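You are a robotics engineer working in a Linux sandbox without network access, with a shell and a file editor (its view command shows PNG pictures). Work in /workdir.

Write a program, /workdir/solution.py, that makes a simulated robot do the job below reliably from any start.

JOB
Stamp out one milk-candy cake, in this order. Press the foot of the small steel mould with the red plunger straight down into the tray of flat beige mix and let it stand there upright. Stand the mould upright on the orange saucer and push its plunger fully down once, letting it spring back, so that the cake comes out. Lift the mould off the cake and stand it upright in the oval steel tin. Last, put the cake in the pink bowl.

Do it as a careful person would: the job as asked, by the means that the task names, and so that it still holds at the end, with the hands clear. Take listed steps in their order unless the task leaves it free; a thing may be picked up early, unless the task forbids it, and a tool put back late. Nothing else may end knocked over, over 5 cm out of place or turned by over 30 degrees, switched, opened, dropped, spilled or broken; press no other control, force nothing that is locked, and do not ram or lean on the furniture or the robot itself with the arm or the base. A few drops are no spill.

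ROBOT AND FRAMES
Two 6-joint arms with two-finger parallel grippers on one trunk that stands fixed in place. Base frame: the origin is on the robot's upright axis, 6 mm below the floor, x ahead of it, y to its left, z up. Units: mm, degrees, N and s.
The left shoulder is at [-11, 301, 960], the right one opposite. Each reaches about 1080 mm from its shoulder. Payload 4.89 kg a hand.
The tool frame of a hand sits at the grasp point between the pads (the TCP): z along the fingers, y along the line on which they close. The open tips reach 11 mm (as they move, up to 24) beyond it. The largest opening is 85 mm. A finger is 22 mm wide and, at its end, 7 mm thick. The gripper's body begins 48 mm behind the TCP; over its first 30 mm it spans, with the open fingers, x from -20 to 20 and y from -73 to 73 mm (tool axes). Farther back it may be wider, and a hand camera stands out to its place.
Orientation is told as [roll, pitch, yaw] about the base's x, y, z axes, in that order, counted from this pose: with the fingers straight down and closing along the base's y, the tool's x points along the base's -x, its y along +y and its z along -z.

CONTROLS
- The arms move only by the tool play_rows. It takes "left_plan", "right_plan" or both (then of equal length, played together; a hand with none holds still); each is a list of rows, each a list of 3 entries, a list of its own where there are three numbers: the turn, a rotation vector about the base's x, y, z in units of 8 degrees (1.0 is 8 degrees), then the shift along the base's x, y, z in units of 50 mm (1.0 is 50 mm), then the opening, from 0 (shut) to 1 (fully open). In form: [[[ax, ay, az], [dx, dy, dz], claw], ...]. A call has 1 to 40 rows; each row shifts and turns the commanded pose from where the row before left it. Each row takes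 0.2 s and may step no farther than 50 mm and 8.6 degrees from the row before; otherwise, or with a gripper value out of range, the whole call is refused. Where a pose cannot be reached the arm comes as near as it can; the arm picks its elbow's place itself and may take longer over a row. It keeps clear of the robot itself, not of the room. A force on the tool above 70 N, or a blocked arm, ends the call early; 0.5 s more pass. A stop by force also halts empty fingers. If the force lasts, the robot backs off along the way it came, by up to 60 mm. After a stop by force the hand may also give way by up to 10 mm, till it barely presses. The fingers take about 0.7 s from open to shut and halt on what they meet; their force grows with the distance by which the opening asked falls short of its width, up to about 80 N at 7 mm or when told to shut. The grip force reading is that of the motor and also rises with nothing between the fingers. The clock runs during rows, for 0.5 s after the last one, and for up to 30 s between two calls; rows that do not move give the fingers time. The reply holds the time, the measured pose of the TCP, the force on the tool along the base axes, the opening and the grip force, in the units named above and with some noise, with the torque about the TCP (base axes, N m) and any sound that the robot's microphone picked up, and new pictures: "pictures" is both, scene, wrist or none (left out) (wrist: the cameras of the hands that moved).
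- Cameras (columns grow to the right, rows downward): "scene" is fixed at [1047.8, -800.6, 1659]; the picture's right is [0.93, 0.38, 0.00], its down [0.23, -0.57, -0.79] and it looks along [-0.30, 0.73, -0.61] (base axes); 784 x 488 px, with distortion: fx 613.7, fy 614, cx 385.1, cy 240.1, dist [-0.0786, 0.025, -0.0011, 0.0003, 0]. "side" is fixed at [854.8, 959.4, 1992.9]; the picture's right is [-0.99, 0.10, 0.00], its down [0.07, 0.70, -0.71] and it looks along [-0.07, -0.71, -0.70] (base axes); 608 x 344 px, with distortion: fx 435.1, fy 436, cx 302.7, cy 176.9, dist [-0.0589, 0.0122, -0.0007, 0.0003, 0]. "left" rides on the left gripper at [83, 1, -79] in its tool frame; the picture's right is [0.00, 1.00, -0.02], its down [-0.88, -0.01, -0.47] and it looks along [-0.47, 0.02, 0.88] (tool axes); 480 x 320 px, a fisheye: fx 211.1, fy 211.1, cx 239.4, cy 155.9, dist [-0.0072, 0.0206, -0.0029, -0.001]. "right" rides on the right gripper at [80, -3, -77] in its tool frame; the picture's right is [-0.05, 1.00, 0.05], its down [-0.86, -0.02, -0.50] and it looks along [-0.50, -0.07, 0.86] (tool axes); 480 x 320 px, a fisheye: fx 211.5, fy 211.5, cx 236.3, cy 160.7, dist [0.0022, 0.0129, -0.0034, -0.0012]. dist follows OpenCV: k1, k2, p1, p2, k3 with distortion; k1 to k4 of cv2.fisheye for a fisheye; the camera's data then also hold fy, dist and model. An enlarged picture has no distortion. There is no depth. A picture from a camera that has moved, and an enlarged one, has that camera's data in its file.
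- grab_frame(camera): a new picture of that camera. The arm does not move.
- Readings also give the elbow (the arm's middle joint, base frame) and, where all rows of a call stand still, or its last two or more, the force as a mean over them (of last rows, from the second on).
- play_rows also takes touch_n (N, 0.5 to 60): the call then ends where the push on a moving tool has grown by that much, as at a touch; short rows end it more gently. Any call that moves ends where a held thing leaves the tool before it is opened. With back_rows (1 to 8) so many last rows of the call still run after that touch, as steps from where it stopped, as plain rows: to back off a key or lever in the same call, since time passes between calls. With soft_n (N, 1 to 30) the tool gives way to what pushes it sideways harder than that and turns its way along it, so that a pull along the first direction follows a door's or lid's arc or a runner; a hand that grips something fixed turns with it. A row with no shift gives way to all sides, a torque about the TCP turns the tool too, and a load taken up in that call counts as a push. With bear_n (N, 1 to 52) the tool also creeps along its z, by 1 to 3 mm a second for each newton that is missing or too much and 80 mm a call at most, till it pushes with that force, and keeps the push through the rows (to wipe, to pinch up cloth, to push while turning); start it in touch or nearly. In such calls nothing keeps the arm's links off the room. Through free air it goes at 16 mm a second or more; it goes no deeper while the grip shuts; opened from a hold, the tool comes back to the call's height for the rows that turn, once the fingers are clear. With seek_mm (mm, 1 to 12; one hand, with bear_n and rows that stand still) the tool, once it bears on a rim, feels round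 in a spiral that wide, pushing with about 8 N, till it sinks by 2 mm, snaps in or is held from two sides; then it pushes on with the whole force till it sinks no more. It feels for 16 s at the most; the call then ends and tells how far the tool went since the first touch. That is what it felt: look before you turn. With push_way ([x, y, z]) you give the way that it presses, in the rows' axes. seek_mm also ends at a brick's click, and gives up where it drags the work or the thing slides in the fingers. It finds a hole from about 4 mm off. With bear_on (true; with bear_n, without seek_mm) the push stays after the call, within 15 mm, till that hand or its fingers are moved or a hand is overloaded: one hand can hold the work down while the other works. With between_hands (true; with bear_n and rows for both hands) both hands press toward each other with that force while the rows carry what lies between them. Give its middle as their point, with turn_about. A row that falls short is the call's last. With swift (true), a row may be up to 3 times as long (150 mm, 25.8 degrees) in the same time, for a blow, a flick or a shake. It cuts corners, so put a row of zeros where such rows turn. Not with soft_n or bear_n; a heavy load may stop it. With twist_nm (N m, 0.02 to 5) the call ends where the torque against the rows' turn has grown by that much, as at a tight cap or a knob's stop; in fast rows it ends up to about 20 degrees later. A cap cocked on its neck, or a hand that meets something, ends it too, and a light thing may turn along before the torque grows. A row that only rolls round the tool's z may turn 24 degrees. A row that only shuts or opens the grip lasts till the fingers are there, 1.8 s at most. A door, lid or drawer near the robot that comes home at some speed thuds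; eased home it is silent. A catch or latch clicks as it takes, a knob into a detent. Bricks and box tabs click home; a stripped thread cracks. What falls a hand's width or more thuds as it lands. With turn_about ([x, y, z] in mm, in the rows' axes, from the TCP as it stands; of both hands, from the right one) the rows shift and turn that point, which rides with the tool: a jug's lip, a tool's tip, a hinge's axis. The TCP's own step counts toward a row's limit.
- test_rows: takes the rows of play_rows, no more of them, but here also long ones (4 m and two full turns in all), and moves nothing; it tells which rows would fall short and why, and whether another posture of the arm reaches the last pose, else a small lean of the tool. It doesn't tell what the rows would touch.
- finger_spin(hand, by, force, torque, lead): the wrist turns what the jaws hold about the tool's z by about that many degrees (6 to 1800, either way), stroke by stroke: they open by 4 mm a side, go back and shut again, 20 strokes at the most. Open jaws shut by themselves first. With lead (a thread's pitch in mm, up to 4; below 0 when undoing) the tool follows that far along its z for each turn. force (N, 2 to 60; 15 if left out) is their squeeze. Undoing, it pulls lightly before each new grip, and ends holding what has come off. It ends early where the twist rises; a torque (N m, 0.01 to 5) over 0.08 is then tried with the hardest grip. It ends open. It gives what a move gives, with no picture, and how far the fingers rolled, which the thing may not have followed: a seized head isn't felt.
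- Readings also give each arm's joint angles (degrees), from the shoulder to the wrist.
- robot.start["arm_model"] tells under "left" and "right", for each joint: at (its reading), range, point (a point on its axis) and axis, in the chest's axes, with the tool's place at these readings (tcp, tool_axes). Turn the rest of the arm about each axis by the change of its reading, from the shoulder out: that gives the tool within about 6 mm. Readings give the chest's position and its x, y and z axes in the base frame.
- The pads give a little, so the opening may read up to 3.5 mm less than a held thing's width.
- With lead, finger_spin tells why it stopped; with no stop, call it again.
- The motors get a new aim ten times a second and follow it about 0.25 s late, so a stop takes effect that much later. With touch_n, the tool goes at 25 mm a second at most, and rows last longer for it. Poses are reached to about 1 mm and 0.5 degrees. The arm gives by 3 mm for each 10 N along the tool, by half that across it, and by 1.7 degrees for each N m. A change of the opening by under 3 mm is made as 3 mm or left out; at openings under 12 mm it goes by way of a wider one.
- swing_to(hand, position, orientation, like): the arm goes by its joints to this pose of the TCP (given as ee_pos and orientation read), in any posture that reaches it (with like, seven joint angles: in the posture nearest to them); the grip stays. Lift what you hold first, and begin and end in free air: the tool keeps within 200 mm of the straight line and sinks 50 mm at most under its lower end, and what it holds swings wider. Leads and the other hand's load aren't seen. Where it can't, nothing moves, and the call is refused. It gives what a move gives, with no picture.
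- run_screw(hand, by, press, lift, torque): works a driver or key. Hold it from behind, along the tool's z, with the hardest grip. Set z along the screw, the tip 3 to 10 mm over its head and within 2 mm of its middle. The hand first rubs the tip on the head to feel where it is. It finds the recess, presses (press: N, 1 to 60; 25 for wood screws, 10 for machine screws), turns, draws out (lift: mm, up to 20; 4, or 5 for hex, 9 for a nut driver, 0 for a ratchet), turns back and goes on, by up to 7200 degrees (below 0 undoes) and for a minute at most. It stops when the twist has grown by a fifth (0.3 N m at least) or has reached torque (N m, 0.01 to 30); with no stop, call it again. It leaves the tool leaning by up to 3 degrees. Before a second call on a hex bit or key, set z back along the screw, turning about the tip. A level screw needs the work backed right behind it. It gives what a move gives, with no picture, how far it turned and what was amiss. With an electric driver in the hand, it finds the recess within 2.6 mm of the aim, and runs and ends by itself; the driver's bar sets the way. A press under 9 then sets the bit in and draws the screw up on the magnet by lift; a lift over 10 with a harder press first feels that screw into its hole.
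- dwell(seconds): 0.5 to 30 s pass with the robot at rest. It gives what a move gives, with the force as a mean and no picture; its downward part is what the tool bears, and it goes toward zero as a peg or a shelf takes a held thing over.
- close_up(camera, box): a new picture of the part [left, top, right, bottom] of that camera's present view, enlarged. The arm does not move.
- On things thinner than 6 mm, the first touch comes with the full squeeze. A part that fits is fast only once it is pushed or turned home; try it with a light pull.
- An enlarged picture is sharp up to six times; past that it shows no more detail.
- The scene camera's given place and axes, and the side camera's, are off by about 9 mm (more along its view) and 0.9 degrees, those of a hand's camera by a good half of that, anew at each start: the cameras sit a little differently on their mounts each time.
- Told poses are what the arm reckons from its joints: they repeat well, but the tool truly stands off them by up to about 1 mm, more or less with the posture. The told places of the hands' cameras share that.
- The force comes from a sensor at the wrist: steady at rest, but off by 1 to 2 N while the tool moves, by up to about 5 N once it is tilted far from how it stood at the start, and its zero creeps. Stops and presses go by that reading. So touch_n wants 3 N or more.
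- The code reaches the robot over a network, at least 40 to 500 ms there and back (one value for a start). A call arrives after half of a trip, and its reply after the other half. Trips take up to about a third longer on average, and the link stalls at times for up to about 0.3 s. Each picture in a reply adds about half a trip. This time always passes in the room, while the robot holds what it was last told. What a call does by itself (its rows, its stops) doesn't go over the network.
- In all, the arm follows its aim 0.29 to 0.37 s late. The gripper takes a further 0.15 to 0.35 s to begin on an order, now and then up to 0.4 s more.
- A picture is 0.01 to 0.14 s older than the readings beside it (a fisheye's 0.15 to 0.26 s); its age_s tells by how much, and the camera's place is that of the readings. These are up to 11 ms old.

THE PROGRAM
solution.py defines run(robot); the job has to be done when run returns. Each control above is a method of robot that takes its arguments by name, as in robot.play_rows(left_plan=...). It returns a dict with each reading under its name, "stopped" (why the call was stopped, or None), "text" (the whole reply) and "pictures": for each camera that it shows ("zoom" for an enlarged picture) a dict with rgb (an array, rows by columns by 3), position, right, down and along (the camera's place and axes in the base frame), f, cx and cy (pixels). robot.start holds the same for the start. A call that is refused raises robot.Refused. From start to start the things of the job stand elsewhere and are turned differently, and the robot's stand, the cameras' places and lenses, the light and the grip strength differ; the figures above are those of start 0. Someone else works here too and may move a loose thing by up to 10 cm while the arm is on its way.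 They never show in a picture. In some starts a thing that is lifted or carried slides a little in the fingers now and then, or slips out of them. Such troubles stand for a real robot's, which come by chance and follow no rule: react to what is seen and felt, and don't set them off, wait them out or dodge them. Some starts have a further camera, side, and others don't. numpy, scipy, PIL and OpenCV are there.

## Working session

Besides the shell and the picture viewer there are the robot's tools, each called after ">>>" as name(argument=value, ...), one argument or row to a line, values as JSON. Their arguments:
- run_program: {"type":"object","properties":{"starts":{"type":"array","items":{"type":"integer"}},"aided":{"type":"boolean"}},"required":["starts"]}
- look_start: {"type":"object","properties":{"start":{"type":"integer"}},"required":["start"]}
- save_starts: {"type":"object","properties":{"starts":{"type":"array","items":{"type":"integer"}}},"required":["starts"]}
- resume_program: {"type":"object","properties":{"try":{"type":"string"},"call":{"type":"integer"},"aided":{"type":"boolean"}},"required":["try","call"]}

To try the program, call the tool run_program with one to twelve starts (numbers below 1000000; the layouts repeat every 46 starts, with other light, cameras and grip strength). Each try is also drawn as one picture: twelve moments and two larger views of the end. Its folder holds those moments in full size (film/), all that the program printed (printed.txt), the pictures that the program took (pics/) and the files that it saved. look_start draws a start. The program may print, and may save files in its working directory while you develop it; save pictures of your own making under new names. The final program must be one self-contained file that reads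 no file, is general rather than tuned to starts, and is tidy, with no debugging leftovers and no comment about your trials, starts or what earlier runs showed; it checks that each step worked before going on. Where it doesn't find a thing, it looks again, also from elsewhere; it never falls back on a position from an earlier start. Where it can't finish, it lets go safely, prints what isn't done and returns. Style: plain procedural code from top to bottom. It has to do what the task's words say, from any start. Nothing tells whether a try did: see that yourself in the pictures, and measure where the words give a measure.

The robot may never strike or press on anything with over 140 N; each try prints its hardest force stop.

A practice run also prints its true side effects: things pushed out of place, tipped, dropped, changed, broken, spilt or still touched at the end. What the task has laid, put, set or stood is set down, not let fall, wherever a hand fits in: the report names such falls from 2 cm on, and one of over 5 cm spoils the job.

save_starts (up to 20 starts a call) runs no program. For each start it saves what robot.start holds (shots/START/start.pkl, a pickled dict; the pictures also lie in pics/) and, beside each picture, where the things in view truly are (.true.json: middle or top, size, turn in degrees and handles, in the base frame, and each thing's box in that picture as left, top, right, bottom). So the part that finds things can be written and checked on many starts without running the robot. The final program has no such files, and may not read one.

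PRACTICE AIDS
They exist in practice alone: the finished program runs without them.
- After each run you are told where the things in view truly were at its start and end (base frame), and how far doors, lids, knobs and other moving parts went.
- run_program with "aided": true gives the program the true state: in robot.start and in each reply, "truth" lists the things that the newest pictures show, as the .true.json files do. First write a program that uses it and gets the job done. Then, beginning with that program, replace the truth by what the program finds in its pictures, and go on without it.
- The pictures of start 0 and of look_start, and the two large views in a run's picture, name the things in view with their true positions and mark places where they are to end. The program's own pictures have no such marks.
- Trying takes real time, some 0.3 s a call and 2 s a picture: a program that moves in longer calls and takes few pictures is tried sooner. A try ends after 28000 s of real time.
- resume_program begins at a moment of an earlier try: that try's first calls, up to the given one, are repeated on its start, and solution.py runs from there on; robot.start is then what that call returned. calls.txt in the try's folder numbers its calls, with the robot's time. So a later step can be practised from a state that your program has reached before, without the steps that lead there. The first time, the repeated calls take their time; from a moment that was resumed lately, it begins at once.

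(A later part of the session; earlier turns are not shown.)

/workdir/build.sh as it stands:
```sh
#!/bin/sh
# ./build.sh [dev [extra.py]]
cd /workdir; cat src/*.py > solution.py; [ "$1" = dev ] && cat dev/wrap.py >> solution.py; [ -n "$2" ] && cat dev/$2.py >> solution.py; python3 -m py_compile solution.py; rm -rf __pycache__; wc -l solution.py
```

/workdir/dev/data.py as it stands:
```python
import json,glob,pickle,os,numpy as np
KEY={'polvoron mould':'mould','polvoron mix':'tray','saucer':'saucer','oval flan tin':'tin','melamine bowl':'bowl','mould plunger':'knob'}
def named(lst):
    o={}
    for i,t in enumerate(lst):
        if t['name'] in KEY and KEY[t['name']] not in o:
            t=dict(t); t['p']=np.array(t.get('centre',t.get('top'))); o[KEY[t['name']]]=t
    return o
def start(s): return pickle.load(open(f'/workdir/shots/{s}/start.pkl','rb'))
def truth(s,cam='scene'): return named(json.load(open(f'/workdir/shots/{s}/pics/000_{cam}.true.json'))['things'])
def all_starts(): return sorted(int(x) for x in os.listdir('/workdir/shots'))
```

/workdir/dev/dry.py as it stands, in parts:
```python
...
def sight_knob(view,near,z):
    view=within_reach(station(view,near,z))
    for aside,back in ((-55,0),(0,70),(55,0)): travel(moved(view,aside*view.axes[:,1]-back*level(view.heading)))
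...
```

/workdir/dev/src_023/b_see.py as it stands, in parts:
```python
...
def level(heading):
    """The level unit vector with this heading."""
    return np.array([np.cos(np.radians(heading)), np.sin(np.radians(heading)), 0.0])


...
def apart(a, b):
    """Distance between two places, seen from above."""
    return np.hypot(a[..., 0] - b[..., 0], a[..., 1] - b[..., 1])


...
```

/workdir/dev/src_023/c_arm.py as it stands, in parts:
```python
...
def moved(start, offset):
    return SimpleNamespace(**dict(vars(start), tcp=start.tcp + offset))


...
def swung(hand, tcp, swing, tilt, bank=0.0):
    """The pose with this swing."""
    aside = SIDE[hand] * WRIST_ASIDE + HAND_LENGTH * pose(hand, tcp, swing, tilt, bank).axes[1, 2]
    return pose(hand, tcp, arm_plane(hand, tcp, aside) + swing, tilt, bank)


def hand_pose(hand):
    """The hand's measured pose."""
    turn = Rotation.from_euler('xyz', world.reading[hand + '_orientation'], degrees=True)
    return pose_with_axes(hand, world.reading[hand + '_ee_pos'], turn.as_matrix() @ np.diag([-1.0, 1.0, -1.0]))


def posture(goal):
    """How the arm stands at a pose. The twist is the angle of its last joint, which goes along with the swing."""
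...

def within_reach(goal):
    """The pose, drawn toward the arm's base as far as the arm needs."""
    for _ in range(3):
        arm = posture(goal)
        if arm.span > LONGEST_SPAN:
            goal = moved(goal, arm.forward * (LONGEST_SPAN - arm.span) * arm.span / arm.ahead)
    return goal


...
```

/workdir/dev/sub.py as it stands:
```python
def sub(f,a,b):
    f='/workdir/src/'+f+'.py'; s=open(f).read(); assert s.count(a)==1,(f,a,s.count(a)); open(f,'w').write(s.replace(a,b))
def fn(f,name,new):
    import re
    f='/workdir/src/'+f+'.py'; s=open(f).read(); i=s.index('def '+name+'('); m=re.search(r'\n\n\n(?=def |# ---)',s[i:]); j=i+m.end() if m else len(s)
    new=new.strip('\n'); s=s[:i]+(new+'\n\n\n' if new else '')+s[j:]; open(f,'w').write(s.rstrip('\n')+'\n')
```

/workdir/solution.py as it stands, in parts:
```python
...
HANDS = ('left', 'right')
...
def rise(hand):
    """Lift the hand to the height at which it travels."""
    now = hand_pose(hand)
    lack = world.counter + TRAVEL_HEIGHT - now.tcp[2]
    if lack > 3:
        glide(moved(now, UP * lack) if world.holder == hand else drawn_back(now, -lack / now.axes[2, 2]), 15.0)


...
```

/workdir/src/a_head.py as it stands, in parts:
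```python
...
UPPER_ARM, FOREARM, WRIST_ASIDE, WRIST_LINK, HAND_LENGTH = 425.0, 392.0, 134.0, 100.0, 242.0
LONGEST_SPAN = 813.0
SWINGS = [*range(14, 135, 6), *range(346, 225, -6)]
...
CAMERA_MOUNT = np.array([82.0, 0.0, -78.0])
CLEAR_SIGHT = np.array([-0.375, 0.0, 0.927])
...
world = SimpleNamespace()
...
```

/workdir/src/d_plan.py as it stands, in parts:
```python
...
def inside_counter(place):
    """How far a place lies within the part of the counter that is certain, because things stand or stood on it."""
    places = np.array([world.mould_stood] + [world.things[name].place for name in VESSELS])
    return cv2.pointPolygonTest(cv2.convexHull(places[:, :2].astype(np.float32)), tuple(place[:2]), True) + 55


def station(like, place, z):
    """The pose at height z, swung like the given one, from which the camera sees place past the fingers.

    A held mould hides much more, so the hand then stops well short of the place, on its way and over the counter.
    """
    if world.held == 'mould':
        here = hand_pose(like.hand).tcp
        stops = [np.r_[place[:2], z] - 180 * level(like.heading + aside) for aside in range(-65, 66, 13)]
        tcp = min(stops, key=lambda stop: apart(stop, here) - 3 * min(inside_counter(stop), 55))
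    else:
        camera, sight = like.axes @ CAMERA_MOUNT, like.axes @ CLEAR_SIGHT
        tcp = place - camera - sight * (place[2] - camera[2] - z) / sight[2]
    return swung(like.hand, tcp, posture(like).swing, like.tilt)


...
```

```bash
cd /workdir && cp -r src dev/src_024 && python3 - <<'EOF'
exec(open('dev/sub.py').read())
sub('a_head',"LONGEST_SPAN = 813.0","SHORTEST_SPAN, LONGEST_SPAN = 185.0, 813.0")
fn('c_arm','within_reach','''
def within_reach(goal):
    """The pose, shifted toward the arm's base or away from it as far as the arm needs."""
    arm = posture(goal)
    span = np.clip(arm.span, SHORTEST_SPAN, LONGEST_SPAN)
    ahead = np.sqrt(max(span ** 2 - arm.span ** 2 + arm.ahead ** 2, 0.0))
    return moved(goal, arm.forward * (ahead - arm.ahead))
''')
sub('d_plan','''    if world.held == 'mould':
        here = hand_pose(like.hand).tcp
        stops = [np.r_[place[:2], z] - 180 * level(like.heading + aside) for aside in range(-65, 66, 13)]
        tcp = min(stops, key=lambda stop: apart(stop, here) - 3 * min(inside_counter(stop), 55))
    else:
        camera, sight = like.axes @ CAMERA_MOUNT, like.axes @ CLEAR_SIGHT
        tcp = place - camera - sight * (place[2] - camera[2] - z) / sight[2]
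    return swung(like.hand, tcp, posture(like).swing, like.tilt)
''','''    hand, swing = like.hand, posture(like).swing
    if world.held == 'mould':
        stops = [swung(hand, np.r_[place[:2], z] - 180 * level(like.heading + aside), swing, like.tilt)
                 for aside in range(-65, 66, 13)]
        return min(stops, key=lambda stop: apart(stop.tcp, hand_pose(hand).tcp) - 3 * min(inside_counter(stop.tcp), 55)
                   - 10 * min(posture(stop).span, SHORTEST_SPAN + 30))
    camera, sight = like.axes @ CAMERA_MOUNT, like.axes @ CLEAR_SIGHT
    return swung(hand, place - camera - sight * (place[2] - camera[2] - z) / sight[2], swing, like.tilt)
''')
EOF
time OMP_NUM_THREADS=1 OPENBLAS_NUM_THREADS=1 python3 dev/dry.py 0 3 40
```

```text
0 1 [] set() 513 153 3 [28]
13 1 [] set() 451 144 3 [22]
25 1 [] set() 479 148 3 [21]
26 1 [] set() 440 171 3 [28]
27 1 [] set() 477 153 3 [27]
32 1 [] set() 440 150 3 [26]
0 2 [] set() 507 153 3 [26]
27 2 [] set() 464 153 3 [27]
32 2 [] set() 479 150 3 [27]
102 runs; done 102 min span [211, 214, 222, 228, 242, 251, 297, 298] min ahead [81, 81, 81, 132, 132, 132, 144, 144] relays 5 handover 1
real	7m24.976s
user	14m25.553s
sys	0m0.248s
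```

```bash
cd /workdir && ./build.sh && awk 'length>120' solution.py | wc -l && grep -n "truth\|open(\|pickle\|print(" solution.py
```

```text
1500 solution.py
0
1237:            print('Trying again, because', mishap)
1454:            print('Trying again, because', mishap)
1492:        print('Done: the mould stands in the tin and the cake lies in the bowl.')
1494:        print(f'Not done: {", ".join(to_do)}; {trouble}.')
1500:        print(f'The hands are not clear: {trouble}.')
```

>>> run_program(
  starts=[207,184,210,216,185,191,203,213],
)

```text
start 207: the program ran to its end; ended at 328 s after 165 calls; force stops 0; side effects: none; picture: runs/025_start207/film.png
truly, at the start (base frame, mm): polvoron mould middle [318.0, -1143.0, 849.0], turned 13.0 degrees; polvoron mix top [315.0, -943.0, 826.0], turned -166.0 degrees; saucer middle [403.0, -584.0, 818.0], turned 66.0 degrees; mould plunger middle [318.0, -1143.0, 906.0], slid to -0.0 (shut 0.0, open 11.0); oval flan tin middle [286.0, -1439.0, 826.0], turned -91.0 degrees; melamine bowl middle [618.0, -1039.0, 836.0], turned -4.0 degrees; tray of polvoron mix middle [315.0, -943.0, 823.0], turned -166.0 degrees; saucer middle [461.0, -825.0, 818.0], turned 176.0 degrees
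truly, at the end (base frame, mm): polvoron mould middle [285.0, -1437.0, 853.0], turned 84.0 degrees; polvoron mix top [315.0, -943.0, 826.0], turned -166.0 degrees; saucer middle [403.0, -584.0, 818.0], turned 66.0 degrees; mould plunger middle [285.0, -1437.0, 910.0], slid to -0.0 (shut 0.0, open 11.0); oval flan tin middle [286.0, -1439.0, 826.0], turned -91.0 degrees; melamine bowl middle [618.0, -1039.0, 836.0], turned -4.0 degrees
truly, parts that move: mould plunger slides from 0 (shut) to 11 (open) mm: -0 at the start, -0 to 11.2 on the way, -0 at the end; bowl cabinet left drawer slides from 0 (shut) to 306 (open) mm: 0 at the start, 0 to 0 on the way, 0 at the end; bowl cabinet right drawer slides from 0 (shut) to 306 (open) mm: 53.8 at the start, 53.8 to 53.8 on the way, 53.8 at the end; ice crusher lid turns from 0 (shut) to 110 (open) degrees: -0 at the start, -0 to -0 on the way, -0 at the end; ice crusher crank turns from 0 (shut) to 360 (open) degrees: 0 at the start, 0 to 0 on the way, 0 at the end; sealer arm turns from 0 (shut) to 50 (open) degrees: -0 at the start, -0 to -0 on the way, -0 at the end; baking cabinet right drawer slides from 0 (shut) to 306 (open) mm: 0 at the start, 0 to 0 on the way, 0 at the end; sealer time dial turns from 0 (shut) to 240 (open) degrees: 0 at the start, 0 to 0 on the way, 0 at the end
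Done: the mould stands in the tin and the cake lies in the bowl.

start 184: the program ran to its end; ended at 269 s after 168 calls; force stops 0; side effects: none; picture: runs/025_start184/film.png
truly, at the start (base frame, mm): polvoron mould middle [887.0, -245.0, 973.0], turned 172.0 degrees; polvoron mix top [878.0, -102.0, 947.0], turned -180.0 degrees; saucer middle [842.0, 261.0, 938.0], turned 79.0 degrees; mould plunger middle [887.0, -245.0, 1038.0], slid to -0.0 (shut 0.0, open 13.0); oval flan tin middle [758.0, -330.0, 947.0], turned -111.0 degrees; melamine bowl middle [1050.0, -121.0, 958.0], turned -169.0 degrees
truly, at the end (base frame, mm): polvoron mould middle [760.0, -330.0, 977.0], turned 153.0 degrees; polvoron mix top [878.0, -102.0, 947.0], turned -180.0 degrees; saucer middle [842.0, 261.0, 938.0], turned 79.0 degrees; mould plunger middle [760.0, -330.0, 1042.0], slid to -0.0 (shut 0.0, open 13.0); oval flan tin middle [758.0, -330.0, 947.0], turned -111.0 degrees; melamine bowl middle [1050.0, -121.0, 958.0], turned -169.0 degrees
truly, parts that move: mould plunger slides from 0 (shut) to 13 (open) mm: -0 at the start, -0 to 12.7 on the way, -0 at the end; bowl cabinet left drawer slides from 0 (shut) to 345 (open) mm: 63.3 at the start, 63.3 to 63.3 on the way, 63.3 at the end; bowl cabinet right drawer slides from 0 (shut) to 345 (open) mm: 0 at the start, 0 to 0 on the way, 0 at the end; ice crusher lid turns from 0 (shut) to 110 (open) degrees: -0 at the start, -0 to -0 on the way, -0 at the end; ice crusher crank turns from 0 (shut) to 360 (open) degrees: 0 at the start, 0 to 0 on the way, 0 at the end; baking cabinet right drawer slides from 0 (shut) to 345 (open) mm: 0 at the start, 0 to 0 on the way, 0 at the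 end; sealer time dial turns from 0 (shut) to 240 (open) degrees: 0 at the start, 0 to 0 on the way, 0 at the end; baking cabinet left drawer slides from 0 (shut) to 345 (open) mm: 49.7 at the start, 49.7 to 49.7 on the way, 49.7 at the end
Done: the mould stands in the tin and the cake lies in the bowl.

start 210: the program ran to its end; ended at 291 s after 165 calls; force stops 0; side effects: none; picture: runs/025_start210/film.png
truly, at the start (base frame, mm): polvoron mould middle [687.0, -132.0, 946.0], turned -36.0 degrees; polvoron mix top [715.0, -13.0, 920.0], turned 173.0 degrees; saucer middle [743.0, 312.0, 912.0], turned 161.0 degrees; mould plunger middle [687.0, -132.0, 1009.0], slid to -0.0 (shut 0.0, open 12.0); oval flan tin middle [763.0, -371.0, 920.0], turned -134.0 degrees; melamine bowl middle [1069.0, 136.0, 931.0], turned -137.0 degrees; tray of polvoron mix middle [715.0, -13.0, 918.0], turned 173.0 degrees; ice block middle [857.0, -213.0, 923.0], turned -174.0 degrees
truly, at the end (base frame, mm): polvoron mould middle [764.0, -371.0, 950.0], turned -25.0 degrees; polvoron mix top [715.0, -13.0, 920.0], turned 173.0 degrees; saucer middle [743.0, 312.0, 912.0], turned 161.0 degrees; mould plunger middle [764.0, -371.0, 1013.0], slid to -0.0 (shut 0.0, open 12.0); oval flan tin middle [763.0, -371.0, 920.0], turned -134.0 degrees; melamine bowl middle [1069.0, 136.0, 931.0], turned -137.0 degrees
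truly, parts that move: mould plunger slides from 0 (shut) to 12 (open) mm: -0 at the start, -0 to 12.3 on the way, -0 at the end; bowl cabinet left drawer slides from 0 (shut) to 337 (open) mm: 53.9 at the start, 53.9 to 53.9 on the way, 53.9 at the end; ice crusher lid turns from 0 (shut) to 110 (open) degrees: -0 at the start, -0 to -0 on the way, -0 at the end; bowl cabinet right drawer slides from 0 (shut) to 337 (open) mm: 0 at the start, 0 to 0 on the way, 0 at the end; baking cabinet right drawer slides from 0 (shut) to 337 (open) mm: 55.5 at the start, 55.5 to 55.5 on the way, 55.5 at the end; sealer time dial turns from 0 (shut) to 240 (open) degrees: 0 at the start, 0 to 0 on the way, 0 at the end; ice crusher crank turns from 0 (shut) to 360 (open) degrees: 0 at the start, 0 to 0 on the way, 0 at the end
Done: the mould stands in the tin and the cake lies in the bowl.

start 216: the program ran to its end; ended at 345 s after 179 calls; force stops 0; side effects: none; picture: runs/025_start216/film.png
truly, at the start (base frame, mm): polvoron mould middle [730.0, -83.0, 963.0], turned -83.0 degrees; polvoron mix top [884.0, 136.0, 937.0], turned 178.0 degrees; saucer middle [789.0, 356.0, 928.0], turned -16.0 degrees; mould plunger middle [730.0, -83.0, 1028.0], slid to -0.0 (shut 0.0, open 13.0); oval flan tin middle [829.0, -305.0, 937.0], turned -161.0 degrees; melamine bowl middle [1059.0, 104.0, 948.0], turned -173.0 degrees
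truly, at the end (base frame, mm): polvoron mould middle [829.0, -307.0, 968.0], turned -110.0 degrees; polvoron mix top [884.0, 136.0, 937.0], turned 178.0 degrees; saucer middle [789.0, 356.0, 928.0], turned -16.0 degrees; mould plunger middle [829.0, -307.0, 1032.0], slid to -0.0 (shut 0.0, open 13.0); oval flan tin middle [829.0, -305.0, 937.0], turned -161.0 degrees; melamine bowl middle [1063.0, 56.0, 948.0], turned -173.0 degrees
truly, parts that move: mould plunger slides from 0 (shut) to 13 (open) mm: -0 at the start, -0 to 12.7 on the way, -0 at the end; ice crusher lid turns from 0 (shut) to 110 (open) degrees: -0 at the start, -0 to -0 on the way, -0 at the end; bowl cabinet right drawer slides from 0 (shut) to 346 (open) mm: 0 at the start, 0 to 0 on the way, 0 at the end; bowl cabinet left drawer slides from 0 (shut) to 346 (open) mm: 0 at the start, 0 to 0 on the way, 0 at the end; ice crusher crank turns from 0 (shut) to 360 (open) degrees: 0 at the start, 0 to 0 on the way, 0 at the end; baking cabinet right drawer slides from 0 (shut) to 346 (open) mm: 0 at the start, 0 to 0 on the way, 0 at the end
Done: the mould stands in the tin and the cake lies in the bowl.

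start 185: the program ran to its end; ended at 290 s after 165 calls; force stops 0; side effects: none; picture: runs/025_start185/film.png
truly, at the start (base frame, mm): polvoron mould middle [604.0, -120.0, 859.0], turned 163.0 degrees; polvoron mix top [754.0, 121.0, 835.0], turned 174.0 degrees; saucer middle [781.0, 411.0, 827.0], turned -95.0 degrees; mould plunger middle [604.0, -120.0, 915.0], slid to -0.0 (shut 0.0, open 11.0); oval flan tin middle [675.0, -376.0, 836.0], turned -149.0 degrees; melamine bowl middle [899.0, 70.0, 845.0], turned -168.0 degrees; garlic clove middle [827.0, -272.0, 825.0], turned -34.0 degrees
truly, at the end (base frame, mm): polvoron mould middle [674.0, -378.0, 862.0], turned 148.0 degrees; polvoron mix top [754.0, 121.0, 835.0], turned 174.0 degrees; saucer middle [781.0, 411.0, 827.0], turned -95.0 degrees; mould plunger middle [674.0, -378.0, 919.0], slid to -0.0 (shut 0.0, open 11.0); oval flan tin middle [675.0, -376.0, 836.0], turned -149.0 degrees; melamine bowl middle [899.0, 70.0, 845.0], turned -168.0 degrees
truly, parts that move: mould plunger slides from 0 (shut) to 11 (open) mm: -0 at the start, -0 to 11.1 on the way, -0 at the end; bowl cabinet right drawer slides from 0 (shut) to 304 (open) mm: 0 at the start, 0 to 0 on the way, 0 at the end; bowl cabinet left drawer slides from 0 (shut) to 304 (open) mm: 0 at the start, 0 to 0 on the way, 0 at the end; ice crusher crank turns from 0 (shut) to 360 (open) degrees: 0 at the start, 0 to 0 on the way, 0 at the end; ice crusher lid turns from 0 (shut) to 110 (open) degrees: -0 at the start, -0 to -0 on the way, -0 at the end; baking cabinet right drawer slides from 0 (shut) to 304 (open) mm: 0 at the start, 0 to 0 on the way, 0 at the end; sealer time dial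 turns from 0 (shut) to 240 (open) degrees: 0 at the start, 0 to 0 on the way, 0 at the end; baking cabinet left drawer slides from 0 (shut) to 304 (open) mm: 29.4 at the start, 29.4 to 29.4 on the way, 29.4 at the end
Done: the mould stands in the tin and the cake lies in the bowl.

start 191: the program ran to its end; ended at 328 s after 165 calls; force stops 0; side effects: none; picture: runs/025_start191/film.png
truly, at the start (base frame, mm): polvoron mould middle [637.0, -203.0, 883.0], turned 171.0 degrees; polvoron mix top [691.0, 119.0, 859.0], turned -169.0 degrees; saucer middle [648.0, 269.0, 850.0], turned -73.0 degrees; mould plunger middle [637.0, -203.0, 942.0], slid to -0.0 (shut 0.0, open 12.0); oval flan tin middle [732.0, -327.0, 859.0], turned 68.0 degrees; melamine bowl middle [927.0, 81.0, 869.0], turned -13.0 degrees
truly, at the end (base frame, mm): polvoron mould middle [734.0, -329.0, 887.0], turned 152.0 degrees; polvoron mix top [691.0, 119.0, 859.0], turned -169.0 degrees; saucer middle [648.0, 269.0, 850.0], turned -73.0 degrees; mould plunger middle [734.0, -329.0, 946.0], slid to -0.0 (shut 0.0, open 12.0); oval flan tin middle [732.0, -327.0, 859.0], turned 68.0 degrees; melamine bowl middle [927.0, 81.0, 869.0], turned -13.0 degrees
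truly, parts that move: mould plunger slides from 0 (shut) to 12 (open) mm: -0 at the start, -0 to 11.6 on the way, -0 at the end; bowl cabinet right drawer slides from 0 (shut) to 316 (open) mm: 0 at the start, 0 to 0 on the way, 0 at the end; ice crusher lid turns from 0 (shut) to 110 (open) degrees: -0 at the start, -0 to -0 on the way, -0 at the end; bowl cabinet left drawer slides from 0 (shut) to 316 (open) mm: 0 at the start, 0 to 0 on the way, 0 at the end; baking cabinet right drawer slides from 0 (shut) to 316 (open) mm: 0 at the start, 0 to 0 on the way, 0 at the end; ice crusher crank turns from 0 (shut) to 360 (open) degrees: 0 at the start, 0 to 0 on the way, 0 at the end
Done: the mould stands in the tin and the cake lies in the bowl.

start 203: the program ran to its end; ended at 366 s after 217 calls; force stops 0; side effects: clove was pushed out of place; picture: runs/025_start203/film.png
truly, at the start (base frame, mm): polvoron mould middle [818.0, 474.0, 995.0], turned 60.0 degrees; polvoron mix top [469.0, 709.0, 968.0], turned -134.0 degrees; saucer middle [190.0, 945.0, 959.0], turned 161.0 degrees; mould plunger middle [818.0, 474.0, 1061.0], slid to -0.0 (shut 0.0, open 13.0); oval flan tin middle [867.0, 305.0, 969.0], turned -13.0 degrees; melamine bowl middle [616.0, 820.0, 979.0], turned -145.0 degrees
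truly, at the end (base frame, mm): polvoron mould middle [622.0, 593.0, 995.0], turned -12.0 degrees; polvoron mix top [469.0, 709.0, 968.0], turned -134.0 degrees; saucer middle [190.0, 945.0, 959.0], turned 161.0 degrees; mould plunger middle [622.0, 593.0, 1061.0], slid to -0.0 (shut 0.0, open 13.0); oval flan tin middle [867.0, 305.0, 969.0], turned -13.0 degrees; melamine bowl middle [616.0, 820.0, 979.0], turned -145.0 degrees; tray of polvoron mix middle [469.0, 709.0, 966.0], turned -134.0 degrees; ice block middle [772.0, 632.0, 971.0], turned -164.0 degrees; ice block middle [735.0, 673.0, 971.0], turned -164.0 degrees; ice tub middle [765.0, 657.0, 966.0], turned -164.0 degrees; ice block middle [782.0, 686.0, 971.0], turned -164.0 degrees; bowl cabinet left drawer middle [538.0, 632.0, 732.0], slid to 0.0 (shut 0.0, open 354.0)
truly, parts that move: mould plunger slides from 0 (shut) to 13 (open) mm: -0 at the start, -0 to 13 on the way, -0 at the end; ice crusher crank turns from 0 (shut) to 360 (open) degrees: 0 at the start, 0 to 0 on the way, 0 at the end; bowl cabinet right drawer slides from 0 (shut) to 354 (open) mm: 0 at the start, 0 to 0 on the way, 0 at the end; ice crusher lid turns from 0 (shut) to 110 (open) degrees: -0 at the start, -0 to -0 on the way, -0 at the end; bowl cabinet left drawer slides from 0 (shut) to 354 (open) mm: 0 at the start, 0 to 0 on the way, 0 at the end; baking cabinet right drawer slides from 0 (shut) to 354 (open) mm: 0 at the start, 0 to 0 on the way, 0 at the end; sealer time dial turns from 0 (shut) to 240 (open) degrees: 0 at the start, 0 to 0 on the way, 0 at the end; baking cabinet left drawer slides from 0 (shut) to 354 (open) mm: 0 at the start, 0 to 0 on the way, 0 at the end
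Trying again, because stopped in row 5 (left hand): the held thing left the tool; the commanded pose is now the measured one
Trying again, because stopped in row 5 (left hand): the held thing left the tool; the commanded pose is now the measured one
Trying again, because the left hand fell 56 mm short
Trying again, because the left hand fell 23 mm short
Trying again, because the left hand fell 24 mm short
Trying again, because the left hand fell 24 mm short
Trying again, because the left hand fell 24 mm short
Trying again, because the left hand fell 24 mm short
Trying again, because the left hand fell 24 mm short
Trying again, because the left hand fell 24 mm short
Not done: standing it in the tin, putting the cake in the bowl; a step went wrong too often.
The hands are not clear: the left hand fell 24 mm short.

start 213: the program ran to its end; ended at 262 s after 168 calls; force stops 0; side effects: none; picture: runs/025_start213/film.png
truly, at the start (base frame, mm): polvoron mould middle [667.0, -445.0, 963.0], turned 10.0 degrees; polvoron mix top [797.0, -24.0, 936.0], turned 173.0 degrees; saucer middle [766.0, 273.0, 927.0], turned -45.0 degrees; mould plunger middle [667.0, -445.0, 1026.0], slid to -0.0 (shut 0.0, open 13.0); oval flan tin middle [722.0, -224.0, 937.0], turned 168.0 degrees; melamine bowl middle [993.0, -57.0, 947.0], turned -165.0 degrees
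truly, at the end (base frame, mm): polvoron mould middle [722.0, -224.0, 967.0], turned 72.0 degrees; polvoron mix top [797.0, -24.0, 936.0], turned 173.0 degrees; saucer middle [766.0, 273.0, 927.0], turned -45.0 degrees; mould plunger middle [722.0, -224.0, 1031.0], slid to -0.0 (shut 0.0, open 13.0); oval flan tin middle [722.0, -224.0, 937.0], turned 168.0 degrees; melamine bowl middle [993.0, -57.0, 947.0], turned -165.0 degrees
truly, parts that move: mould plunger slides from 0 (shut) to 13 (open) mm: -0 at the start, -0 to 12.6 on the way, -0 at the end; bowl cabinet right drawer slides from 0 (shut) to 343 (open) mm: 0 at the start, 0 to 0 on the way, 0 at the end; ice crusher lid turns from 0 (shut) to 110 (open) degrees: -0 at the start, -0 to -0 on the way, -0 at the end; bowl cabinet left drawer slides from 0 (shut) to 343 (open) mm: 0 at the start, 0 to 0 on the way, 0 at the end; ice crusher crank turns from 0 (shut) to 360 (open) degrees: 0 at the start, 0 to 0 on the way, 0 at the end; baking cabinet right drawer slides from 0 (shut) to 343 (open) mm: 0 at the start, 0 to 0 on the way, 0 at the end; sealer time dial turns from 0 (shut) to 240 (open) degrees: 0 at the start, 0 to 0 on the way, 0 at the end
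Done: the mould stands in the tin and the cake lies in the bowl.
```

View /workdir/runs/025_start203/film.png

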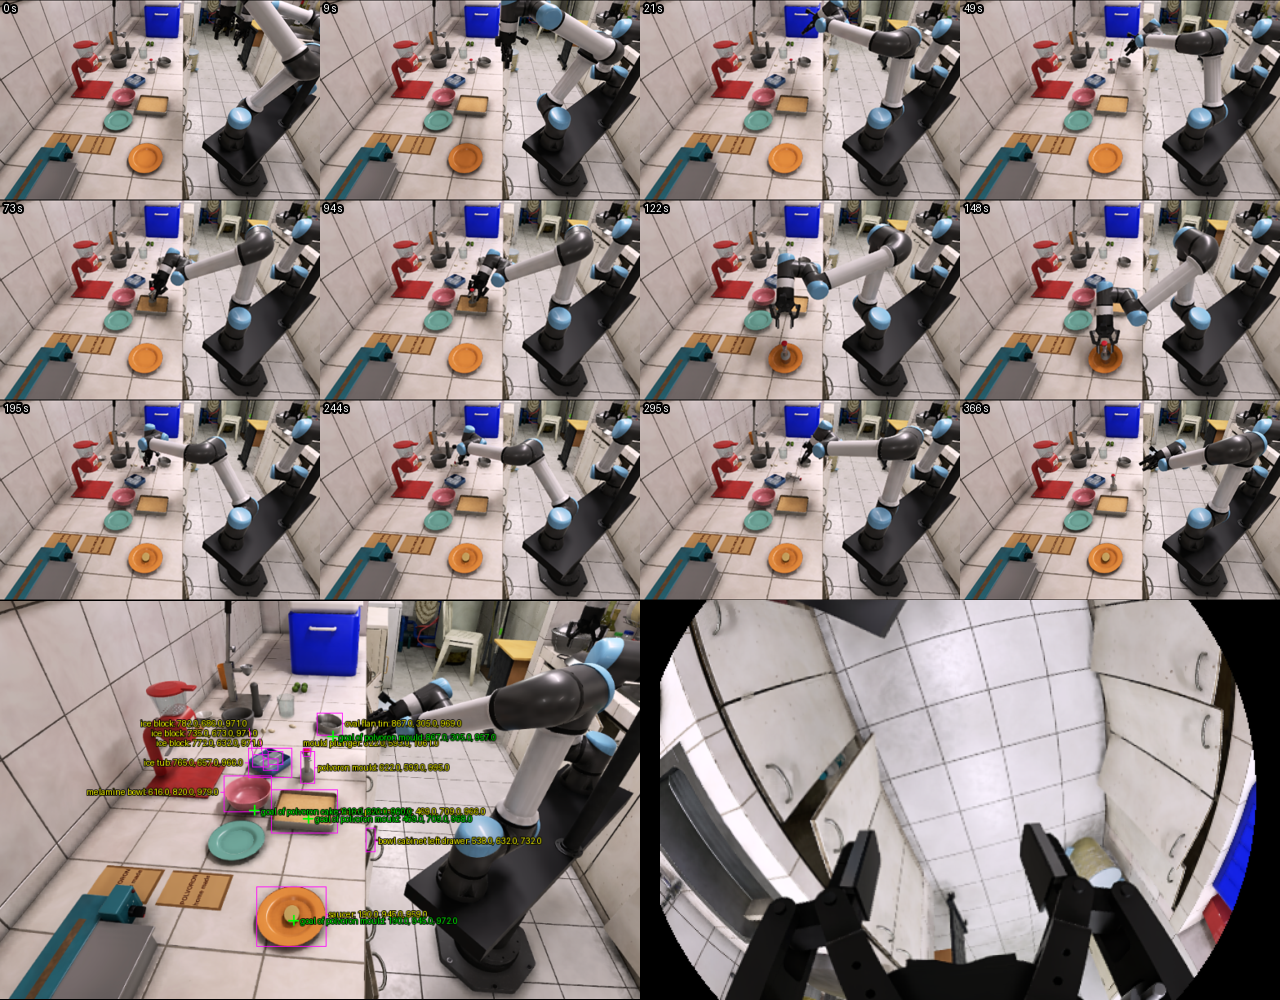

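```bash
cd /workdir; ls runs/025_start203; sed -n '120,220p' runs/025_start203/calls.txt | cut -c1-200
```

```text
calls.txt
film
film.png
pics
printed.txt
solution.py
120 173.5 s close_up
121 175.1 s play_rows
122 175.2 s grab_frame
123 175.4 s close_up
124 177.0 s play_rows
125 177.1 s grab_frame
126 177.2 s close_up
127 181.7 s play_rows
128 181.8 s grab_frame
129 188.4 s play_rows
130 189.7 s play_rows
131 195.1 s play_rows
132 198.3 s play_rows
133 200.4 s play_rows
134 202.8 s play_rows
135 204.2 s play_rows
136 206.4 s play_rows
137 208.3 s play_rows
138 214.3 s play_rows
139 215.7 s play_rows
140 215.8 s grab_frame
141 215.9 s close_up
142 218.3 s play_rows
143 218.4 s grab_frame
144 218.5 s close_up
145 220.2 s play_rows
146 220.2 s grab_frame
147 220.4 s close_up
148 222.0 s play_rows
149 222.1 s grab_frame
150 222.2 s close_up
151 226.8 s play_rows
152 226.9 s grab_frame
153 230.7 s play_rows
154 236.5 s play_rows
155 239.8 s play_rows
156 242.0 s play_rows
157 244.3 s play_rows
158 247.1 s play_rows
159 253.2 s play_rows
160 255.2 s play_rows
161 259.8 s play_rows
162 264.0 s play_rows
163 266.6 s play_rows
164 269.7 s play_rows
165 272.3 s play_rows
166 278.3 s play_rows
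167 278.4 s grab_frame
168 278.5 s close_up
169 280.5 s play_rows
170 280.6 s grab_frame
171 280.7 s close_up
172 282.4 s play_rows
173 282.5 s grab_frame
174 282.6 s close_up
175 284.2 s play_rows
176 284.3 s grab_frame
177 284.5 s close_up
178 288.4 s play_rows
179 288.4 s grab_frame
180 294.9 s play_rows
181 301.2 s play_rows
182 304.6 s play_rows
183 306.7 s play_rows
184 309.1 s play_rows
185 311.8 s play_rows
186 317.9 s play_rows
187 319.7 s play_rows
188 324.2 s play_rows
189 327.9 s play_rows
190 330.2 s play_rows
191 333.6 s play_rows
192 336.3 s play_rows
193 337.3 s play_rows
194 339.2 s play_rows
195 340.6 s play_rows
196 341.5 s play_rows
197 343.1 s play_rows
198 344.1 s play_rows
199 345.0 s play_rows
200 346.6 s play_rows
201 347.5 s play_rows
202 348.5 s play_rows
203 350.0 s play_rows
204 351.0 s play_rows
205 351.9 s play_rows
206 353.5 s play_rows
207 354.4 s play_rows
208 355.4 s play_rows
209 356.9 s play_rows
210 357.9 s play_rows
211 358.9 s play_rows
212 360.4 s play_rows
213 361.4 s play_rows
214 362.3 s play_rows
215 363.9 s play_rows
216 364.8 s play_rows
217 365.8 s play_rows
```

```bash
cd /workdir && cat dev/slips.py; python3 - <<'EOF'
import glob,re,numpy as np
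np.set_printoptions(precision=1,suppress=True)
n=0
for f in sorted(glob.glob('runs/0[12]*/printed.txt')):
    if int(f[5:8])<14: continue
    k=None; out=[]
    for l in open(f):
        if l.startswith('close_on_stem'): k=None
        if l.startswith('knob_in_hand'):
            v=np.array(re.findall(r'-?\d+\.?\d*',l),float)[:3]
            if k is None: k=v
            else:
                n+=1
                if np.linalg.norm(v-k)>2.5: out.append(str(v-k))
        if 'left the tool' in l: out.append('OUT')
        if 'DROP' in l: out.append('forced')
    if out: print(f.split('/')[1],*out)
print(n)
EOF
cat src/*.py > solution.py; cat >> solution.py <<'EOF'


def run(robot):
    world.robot, world.reading = robot, robot.start
    world.base = {'left': np.array([60., 420, 960]), 'right': np.array([60., -420, 960])}
    if 'arm_model' in robot.start:
        world.base = {hand: np.add(robot.start['chest position'], robot.start['arm_model'][hand]['point'][0]) for hand in HANDS}
    print(world.base)
    world.opening = {'left': 85.0, 'right': 70.0}
    world.parked, world.camera_error, world.things, world.to_find = {'right'}, {}, {}, []
    world.holder = world.held = None
    world.scale, world.counter = 1.025, 949.0
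    def show():
        p = hand_pose('left'); a = posture(p)
        print(p.tcp, round(p.heading), round(p.tilt), round(p.bank), 'sw', round(a.swing), 'tw', round(a.twist), 'link', a.link.round(2), 'span', round(a.span), world.reading['left_joint angles'])
        print([l for l in world.reading['text'].split('\n') if 'short' in l])
    show()
    for _ in range(2):
        try: rise('left')
        except Mishap as m: print(m)
        show()
EOF
```

```text
exec(open('/workdir/dev/rec.py').read())
import re
for run in sorted(glob.glob('/workdir/runs/0*_start*')):
    if not os.path.exists(run+'/looks.pkl') or not os.path.exists(run+'/moves.txt') or run.split('/')[-1][:3]<sys.argv[1]: continue
    Ls=None
    ev=[]
    for l in open(run+'/moves.txt'):
        m=re.match(r'(\d+) t\S+ (\w+) n\d+ (\[.*?\]) (\[.*?\]) F\[.*?\] w(\S+) gf(\S+)',l)
        if 'held thing left' in l and prev[0]<22: ev.append((int(m[1]),np.array(eval(m[3])),eval(m[4]),prev))
        prev=(float(m[5]),float(m[6]),np.array(eval(m[3])))
    for c,p,o,pr in ev:
        Ls=Ls or pickle.load(open(run+'/looks.pkl','rb'))
        T=next((L['truth']['mould'] for L in Ls if 'mould' in L['truth'] and L['truth']['mould']['call']>c),None)
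        if T is None: print(run[-12:],'no truth'); continue
        h=o[2]+180; d=T['p']-p; v=p-pr[2]
        print(run.split('/')[-1],c,f'gf {pr[1]:.0f} h {p[2]-Ls[-1]["counter"]:.0f} ahead {d@level(h):.0f} left {d@level(h+90):.0f} tilt {T["tilt"]} | motion ahead {v@level(h):.0f} left {v@level(h+90):.0f} up {v[2]:.0f}')
014_start13 OUT
014_start19 OUT
015_start20 forced
015_start21 forced OUT forced
015_start26 forced
015_start30 forced
016_start20 forced forced
016_start22 forced forced
016_start26 forced
016_start27 forced forced
016_start28 forced OUT OUT
016_start29 forced forced
017_start28 forced forced
017_start29 forced forced
017_start30 forced forced
017_start31 OUT forced forced
017_start32 forced forced
018_start47 [-14.   -0.8  13.9] OUT OUT
023_start104 [-2.3  0.1 -3.7] [-2.8 -0.1  2.2]
023_start107 [-8.3  0.1 14.1]
023_start111 OUT
023_start118 [-1.4 -0.4  3.2]
023_start119 OUT OUT
024_start144 OUT OUT
025_start203 OUT OUT
117
```

>>> resume_program(
  try="025_start203",
  call=191,
  aided=true,
)

```text
start 203: the program ran to its end; ended at 339 s after 4 calls; force stops 0; side effects: clove was pushed out of place; picture: runs/026_start203/film.png
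truly, at the start (base frame, mm): polvoron mould middle [818.0, 474.0, 995.0], turned 60.0 degrees; polvoron mix top [469.0, 709.0, 968.0], turned -134.0 degrees; saucer middle [190.0, 945.0, 959.0], turned 161.0 degrees; mould plunger middle [818.0, 474.0, 1061.0], slid to -0.0 (shut 0.0, open 13.0); oval flan tin middle [867.0, 305.0, 969.0], turned -13.0 degrees; melamine bowl middle [616.0, 820.0, 979.0], turned -145.0 degrees
truly, at the end (base frame, mm): polvoron mould middle [622.0, 593.0, 995.0], turned -12.0 degrees; polvoron mix top [469.0, 709.0, 968.0], turned -134.0 degrees; saucer middle [190.0, 945.0, 959.0], turned 161.0 degrees; mould plunger middle [622.0, 593.0, 1061.0], slid to -0.0 (shut 0.0, open 13.0); oval flan tin middle [867.0, 305.0, 969.0], turned -13.0 degrees; melamine bowl middle [616.0, 820.0, 979.0], turned -145.0 degrees; tray of polvoron mix middle [469.0, 709.0, 966.0], turned -134.0 degrees; ice block middle [772.0, 632.0, 971.0], turned -164.0 degrees; ice block middle [735.0, 673.0, 971.0], turned -164.0 degrees; ice tub middle [765.0, 657.0, 966.0], turned -164.0 degrees; ice block middle [782.0, 686.0, 971.0], turned -164.0 degrees; bowl cabinet left drawer middle [538.0, 632.0, 732.0], slid to 0.0 (shut 0.0, open 354.0); bowl cabinet right drawer middle [792.0, 397.0, 732.0], slid to 0.0 (shut 0.0, open 354.0); garlic clove middle [972.0, 424.0, 957.0], turned 35.0 degrees
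truly, parts that move: mould plunger slides from 0 (shut) to 13 (open) mm: -0 at the start, -0 to 13 on the way, -0 at the end; ice crusher crank turns from 0 (shut) to 360 (open) degrees: 0 at the start, 0 to 0 on the way, 0 at the end; bowl cabinet right drawer slides from 0 (shut) to 354 (open) mm: 0 at the start, 0 to 0 on the way, 0 at the end; ice crusher lid turns from 0 (shut) to 110 (open) degrees: -0 at the start, -0 to -0 on the way, -0 at the end; bowl cabinet left drawer slides from 0 (shut) to 354 (open) mm: 0 at the start, 0 to 0 on the way, 0 at the end; baking cabinet right drawer slides from 0 (shut) to 354 (open) mm: 0 at the start, 0 to 0 on the way, 0 at the end; sealer time dial turns from 0 (shut) to 240 (open) degrees: 0 at the start, 0 to 0 on the way, 0 at the end; baking cabinet left drawer slides from 0 (shut) to 354 (open) mm: 0 at the start, 0 to 0 on the way, 0 at the end
{'left': array([ 60.2, 420. , 960.1]), 'right': array([  60.2, -420. ,  960.1])}
[ 598.7  544.3 1028.8] 64 62 0 sw 55 tw 34 link [0.67 0.1  0.73] span 378 [-8.6, 15.1, 0.0, 125.1, 187.2, 136.7, -145.7]
[]
the left hand fell 57 mm short
[ 546.4  436.  1092. ] 65 62 0 sw 71 tw 53 link [ 0.84 -0.09  0.53] span 378 [6.1, 1.5, 0.0, 125.0, 158.7, 146.5, -126.9]
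["left hand out of reach, approached as far as the arm can: row 1 (row 1: the arm would meet the robot's body; short by 14.0 mm and 0.0 degrees)"]
the left hand fell 58 mm short
[ 546.4  436.  1092. ] 65 62 0 sw 71 tw 53 link [ 0.84 -0.09  0.53] span 378 [6.1, 1.5, 0.0, 125.0, 158.7, 146.5, -126.9]
["left hand out of reach, approached as far as the arm can: row 1 (row 1: the arm would meet the robot's body; short by 15.0 mm and 0.0 degrees)"]
```

```bash
cd /workdir; python3 dev/slips.py 014; cat dev/drop.py; cat dev/wrap.py | cut -c1-200 | head -90
```

```text
014_start13 50 gf 31 h 170 ahead 124 left -33 tilt 118 | motion ahead 72 left 161 up -1
014_start19 42 gf 49 h 170 ahead 103 left -4 tilt 106 | motion ahead 130 left 111 up -1
015_start21 145 gf 63 h 170 ahead 47 left -9 tilt 89 | motion ahead 0 left -0 up 69
016_start28 107 gf 35 h 170 ahead 110 left 50 tilt 101 | motion ahead -0 left -0 up 63
016_start28 130 gf 35 h 134 ahead 9 left -4 tilt 103 | motion ahead 0 left -0 up 54
016_start29 44 gf 53 h 170 ahead 134 left -38 tilt 96 | motion ahead -88 left 114 up 0
017_start31 70 gf 95 h 170 ahead 248 left -23 tilt 89 | motion ahead 132 left 107 up 0
018_start47 72 gf 28 h 171 ahead 55 left -72 tilt 90 | motion ahead 33 left 90 up 1
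023_start111 114 gf 24 h 170 ahead 237 left 19 tilt 90 | motion ahead 114 left -718 up 0
023_start119 112 gf 22 h 170 ahead 328 left -48 tilt 96 | motion ahead 314 left -463 up 0
023_start119 139 gf 23 h 61 ahead 6 left -2 tilt 96 | motion ahead 2 left 1 up 29
024_start144 126 gf 50 h 135 ahead 120 left 3 tilt 96 | motion ahead 42 left -126 up 1
024_start144 190 gf 50 h 135 ahead 53 left 84 tilt 96 | motion ahead 26 left -93 up 0


# ================= drop test: the held thing is lost on the way
_set_mould, _lower_cake = set_mould, lower_cake
_rng = np.random.default_rng(int(_time.time() * 1000) % 100000)
_drops = {'tray': 0, 'saucer': 0, 'tin': 0, 'cake': 1}
_drops[['tray', 'saucer', 'tin'][_rng.integers(3)]] = 1
def set_mould(hand, vessel):
    if _drops.get(vessel):
        _drops[vessel] -= 1
        now = hand_pose(hand); foot = world.things[vessel].place
        if vessel == 'tray' or _rng.random() < 0.4:
            travel(lifted(cheapest(settings(hand, 45.0, posture(now).swing, foot, vessel)) or now, TRAVEL_HEIGHT))
        grip(hand, 23.0); grip(hand, 0.0)
        print('DROPPED', vessel, hand_pose(hand).tcp, world.reading[hand + '_gripper_width'])
        raise Mishap('test drop')
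    return _set_mould(hand, vessel)
def lower_cake(hand, width):
    if _drops['cake']:
        _drops['cake'] -= 1
        now = hand_pose(hand); goal = plan_release(hand, world.grasp.tilt, width) or now
        steps = steps_between(now, within_reach(lifted(goal, TRAVEL_HEIGHT)), 30.0)
        play(hand, steps[:_rng.integers(1, len(steps) + 1) if _rng.random() < 0.7 else 1])
        was = world.opening[hand]; grip(hand, width + 6); grip(hand, was)
        print('DROPPED cake', hand_pose(hand).tcp)
        raise Mishap('test drop')
    return _lower_cake(hand, width)


# ================= development wrapper
import pickle as _pk, traceback as _tb, time as _time
np.set_printoptions(suppress=True, linewidth=200, precision=1)
_KEY = {'polvoron mould': 'mould', 'tray of polvoron mix': 'tray', 'oval flan tin': 'tin', 'melamine bowl': 'bowl', 'mould plunger': 'knob', 'saucer': 'saucer', 'polvoron cake': 'cake'}
_D = SimpleNamespace(calls=0, truth={}, looks=[], pics=[], t=0.0)
def _truth(r):
    seen = set()
    for t in r.get('truth') or []:
        n = _KEY.get(t['name'])
        if n is None or n in seen: continue
        t = dict(t, p=np.array(t.get('centre', t.get('top')), float)); old = _D.truth.get(n)
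        if n == 'saucer' and old is not None and (apart(old['p'], t['p']) > 110 or abs(old['size'][0] - t['size'][0]) > 3): continue
        seen.add(n)
        if old is not None and n not in ('knob',) and not (n == 'mould' and (world.holder or old.get('held'))) and (np.linalg.norm(old['p'] - t['p']) > 2.5 or abs(old.get('tilt', 0) - t.get('tilt', 0)
            print(f'  !! {n} moved {old["p"]} -> {t["p"]} tilt {t.get("tilt")} calls {old["call"]}..{_D.calls}')
        t['call'] = _D.calls; t['held'] = bool(world.holder) if hasattr(world, 'holder') else False
        _D.truth[n] = t
class _Robot:
    def __init__(self, robot): self._r = robot; self.start = robot.start; self.Refused = robot.Refused
    def __getattr__(self, name):
        def call(**kw):
            r = getattr(self._r, name)(**kw); _D.calls += 1; _D.t = r.get('time', _D.t)
            if r.get('pictures'): _truth(r); _D.pics.append(_D.calls)
            if name == 'play_rows':
                h = 'left' if 'left_plan' in kw else 'right'
                _D.log.write(f"{_D.calls} t{_D.t} {h} n{len(kw[h + '_plan'])} {r[h + '_ee_pos']} {r[h + '_orientation']} F{r[h + '_force']} w{r[h + '_gripper_width']} gf{r[h + '_gripper_force']} q{r[h
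            return r
        return call
def _traced(fn):
    def inner(*a, **k):
        print(f'[{_D.calls} t{_D.t:.0f}] {fn.__name__}', *[x for x in a if isinstance(x, (str, int))])
        return fn(*a, **k)
    return inner
for _n in ('pick_mould', 'set_mould', 'push_plunger', 'pick_cake', 'set_cake', 'find', 'bare_spot', 'hand_cake_over', 'right_mould', 'empty_hands'):
    if _n in globals(): globals()[_n] = _traced(globals()[_n])
_look = look
def look(hand, name, near):
    n0 = len(_D.pics); ok = _look(hand, name, near); t = world.things.get(name); T = _D.truth.get(name); now = hand_pose(hand)
    o = f'   {_D.calls} look {hand[0]} {name} {ok} sw{posture(now).swing:.0f} t{now.tilt:.0f} h{now.tcp[2] - world.counter:.0f}'
    if ok:
        o += f' {t.place} yaw {t.yaw:.0f} sc {getattr(t, "score", 0):.2f} sz {getattr(t, "size", 0):.3f} d {apart(t.place, near):.1f}'
        if hasattr(t, 'knob'): o += f' kz {t.knob[2] - t.place[2] - KNOB_HEIGHT * world.scale:.1f}'
        if T is not None: o += f' | err {(t.place - T["p"])[:2]} {t.place[2] - T["foot_top_z"][0]:.1f} yaw {wrap(t.yaw - T["yaw"], 180):.0f} tilt {T["tilt"]}'
    print(o)
    _D.looks.append(dict(hand=hand, name=name, near=near, ok=ok, pics=_D.pics[n0:], truth=dict(_D.truth), counter=world.counter, scale=world.scale,
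                         things={k: SimpleNamespace(**vars(v)) for k, v in world.things.items()}, pose=now, error=world.camera_error.get(hand), holder=world.holder))
    return ok
_mould_axis = mould_axis
def mould_axis(cams, knob):
    k, a, sc = _mould_axis(cams, knob); T = _D.truth.get('knob'); o = f'   {_D.calls} axis n{len(cams)} knob {k - UP * world.counter} a {a * 100} sc {sc:.2f}'
    if T is not None:
        ta = -unit(T['axis']); tk = np.array(T['handles'][0]) - 4.5 * world.scale * ta
        o += f' | knob err {knob - tk} {k - tk} ang {np.degrees(np.arccos(min(1, a @ ta))):.1f} stem err {k - 60 * a - tk + 60 * ta}'
    print(o)
    _D.looks.append(dict(name='axis', cams=[dict(c, rgb=c['rgb'].astype(np.float16)) for c in cams], knob=knob, truth=dict(_D.truth), counter=world.counter, scale=world.scale))
    return k, a, sc
def _told(name, fmt):
    fn = globals()[name]
    def inner(*a, **k):
        r = fn(*a, **k); print(name, fmt(r, *a)); return r
    globals()[name] = inner
_h = lambda hand: f"h{hand_pose(hand).tcp[2] - world.counter:.1f} F{world.reading[hand + '_force']}"
_p = lambda p: p and f"{p.hand[0]} sw{posture(p).swing:.0f} t{p.tilt:.0f} b{p.bank:.0f} span{posture(p).span:.0f}"
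_told('feel_down', lambda r, hand, *a: f'{r} {_h(hand)}')
_told('knob_in_hand', lambda r, hand: r)
_told('push_to_stop', lambda r, push: r)
_told('pinch', lambda r, hand, w: f"seen {w:.1f} read {world.reading[hand + '_gripper_width']} asked {world.opening[hand]:.1f} gf {world.reading[hand + '_gripper_force']}")
_told('close_on_stem', lambda r, g: _p(g))
_told('plan_release', lambda g, hand, t, w: g and f"{t} {_p(g)} fall {(g.tcp + g.axes @ cake_in_hand(t, w) - world.things['bowl'].place)[2] - CAKE_HEIGHT * world.scale / 2:.0f}")
_run = run
def run(robot):
    _D.log = open('moves.txt', 'w'); _truth(robot.start)
    try:
        _run(_Robot(robot))
    except Exception:
        print(_tb.format_exc())
    print('END calls', _D.calls, 'pics', len(_D.pics), 't', _D.t, 'scale %.3f counter %.1f' % (world.scale, world.counter), world.camera_error, 'cpu %.0f' % _time.process_time())
    _D.log.close(); _pk.dump(_D.looks, open('looks.pkl', 'wb'))
    print(' ' * 3000)
```

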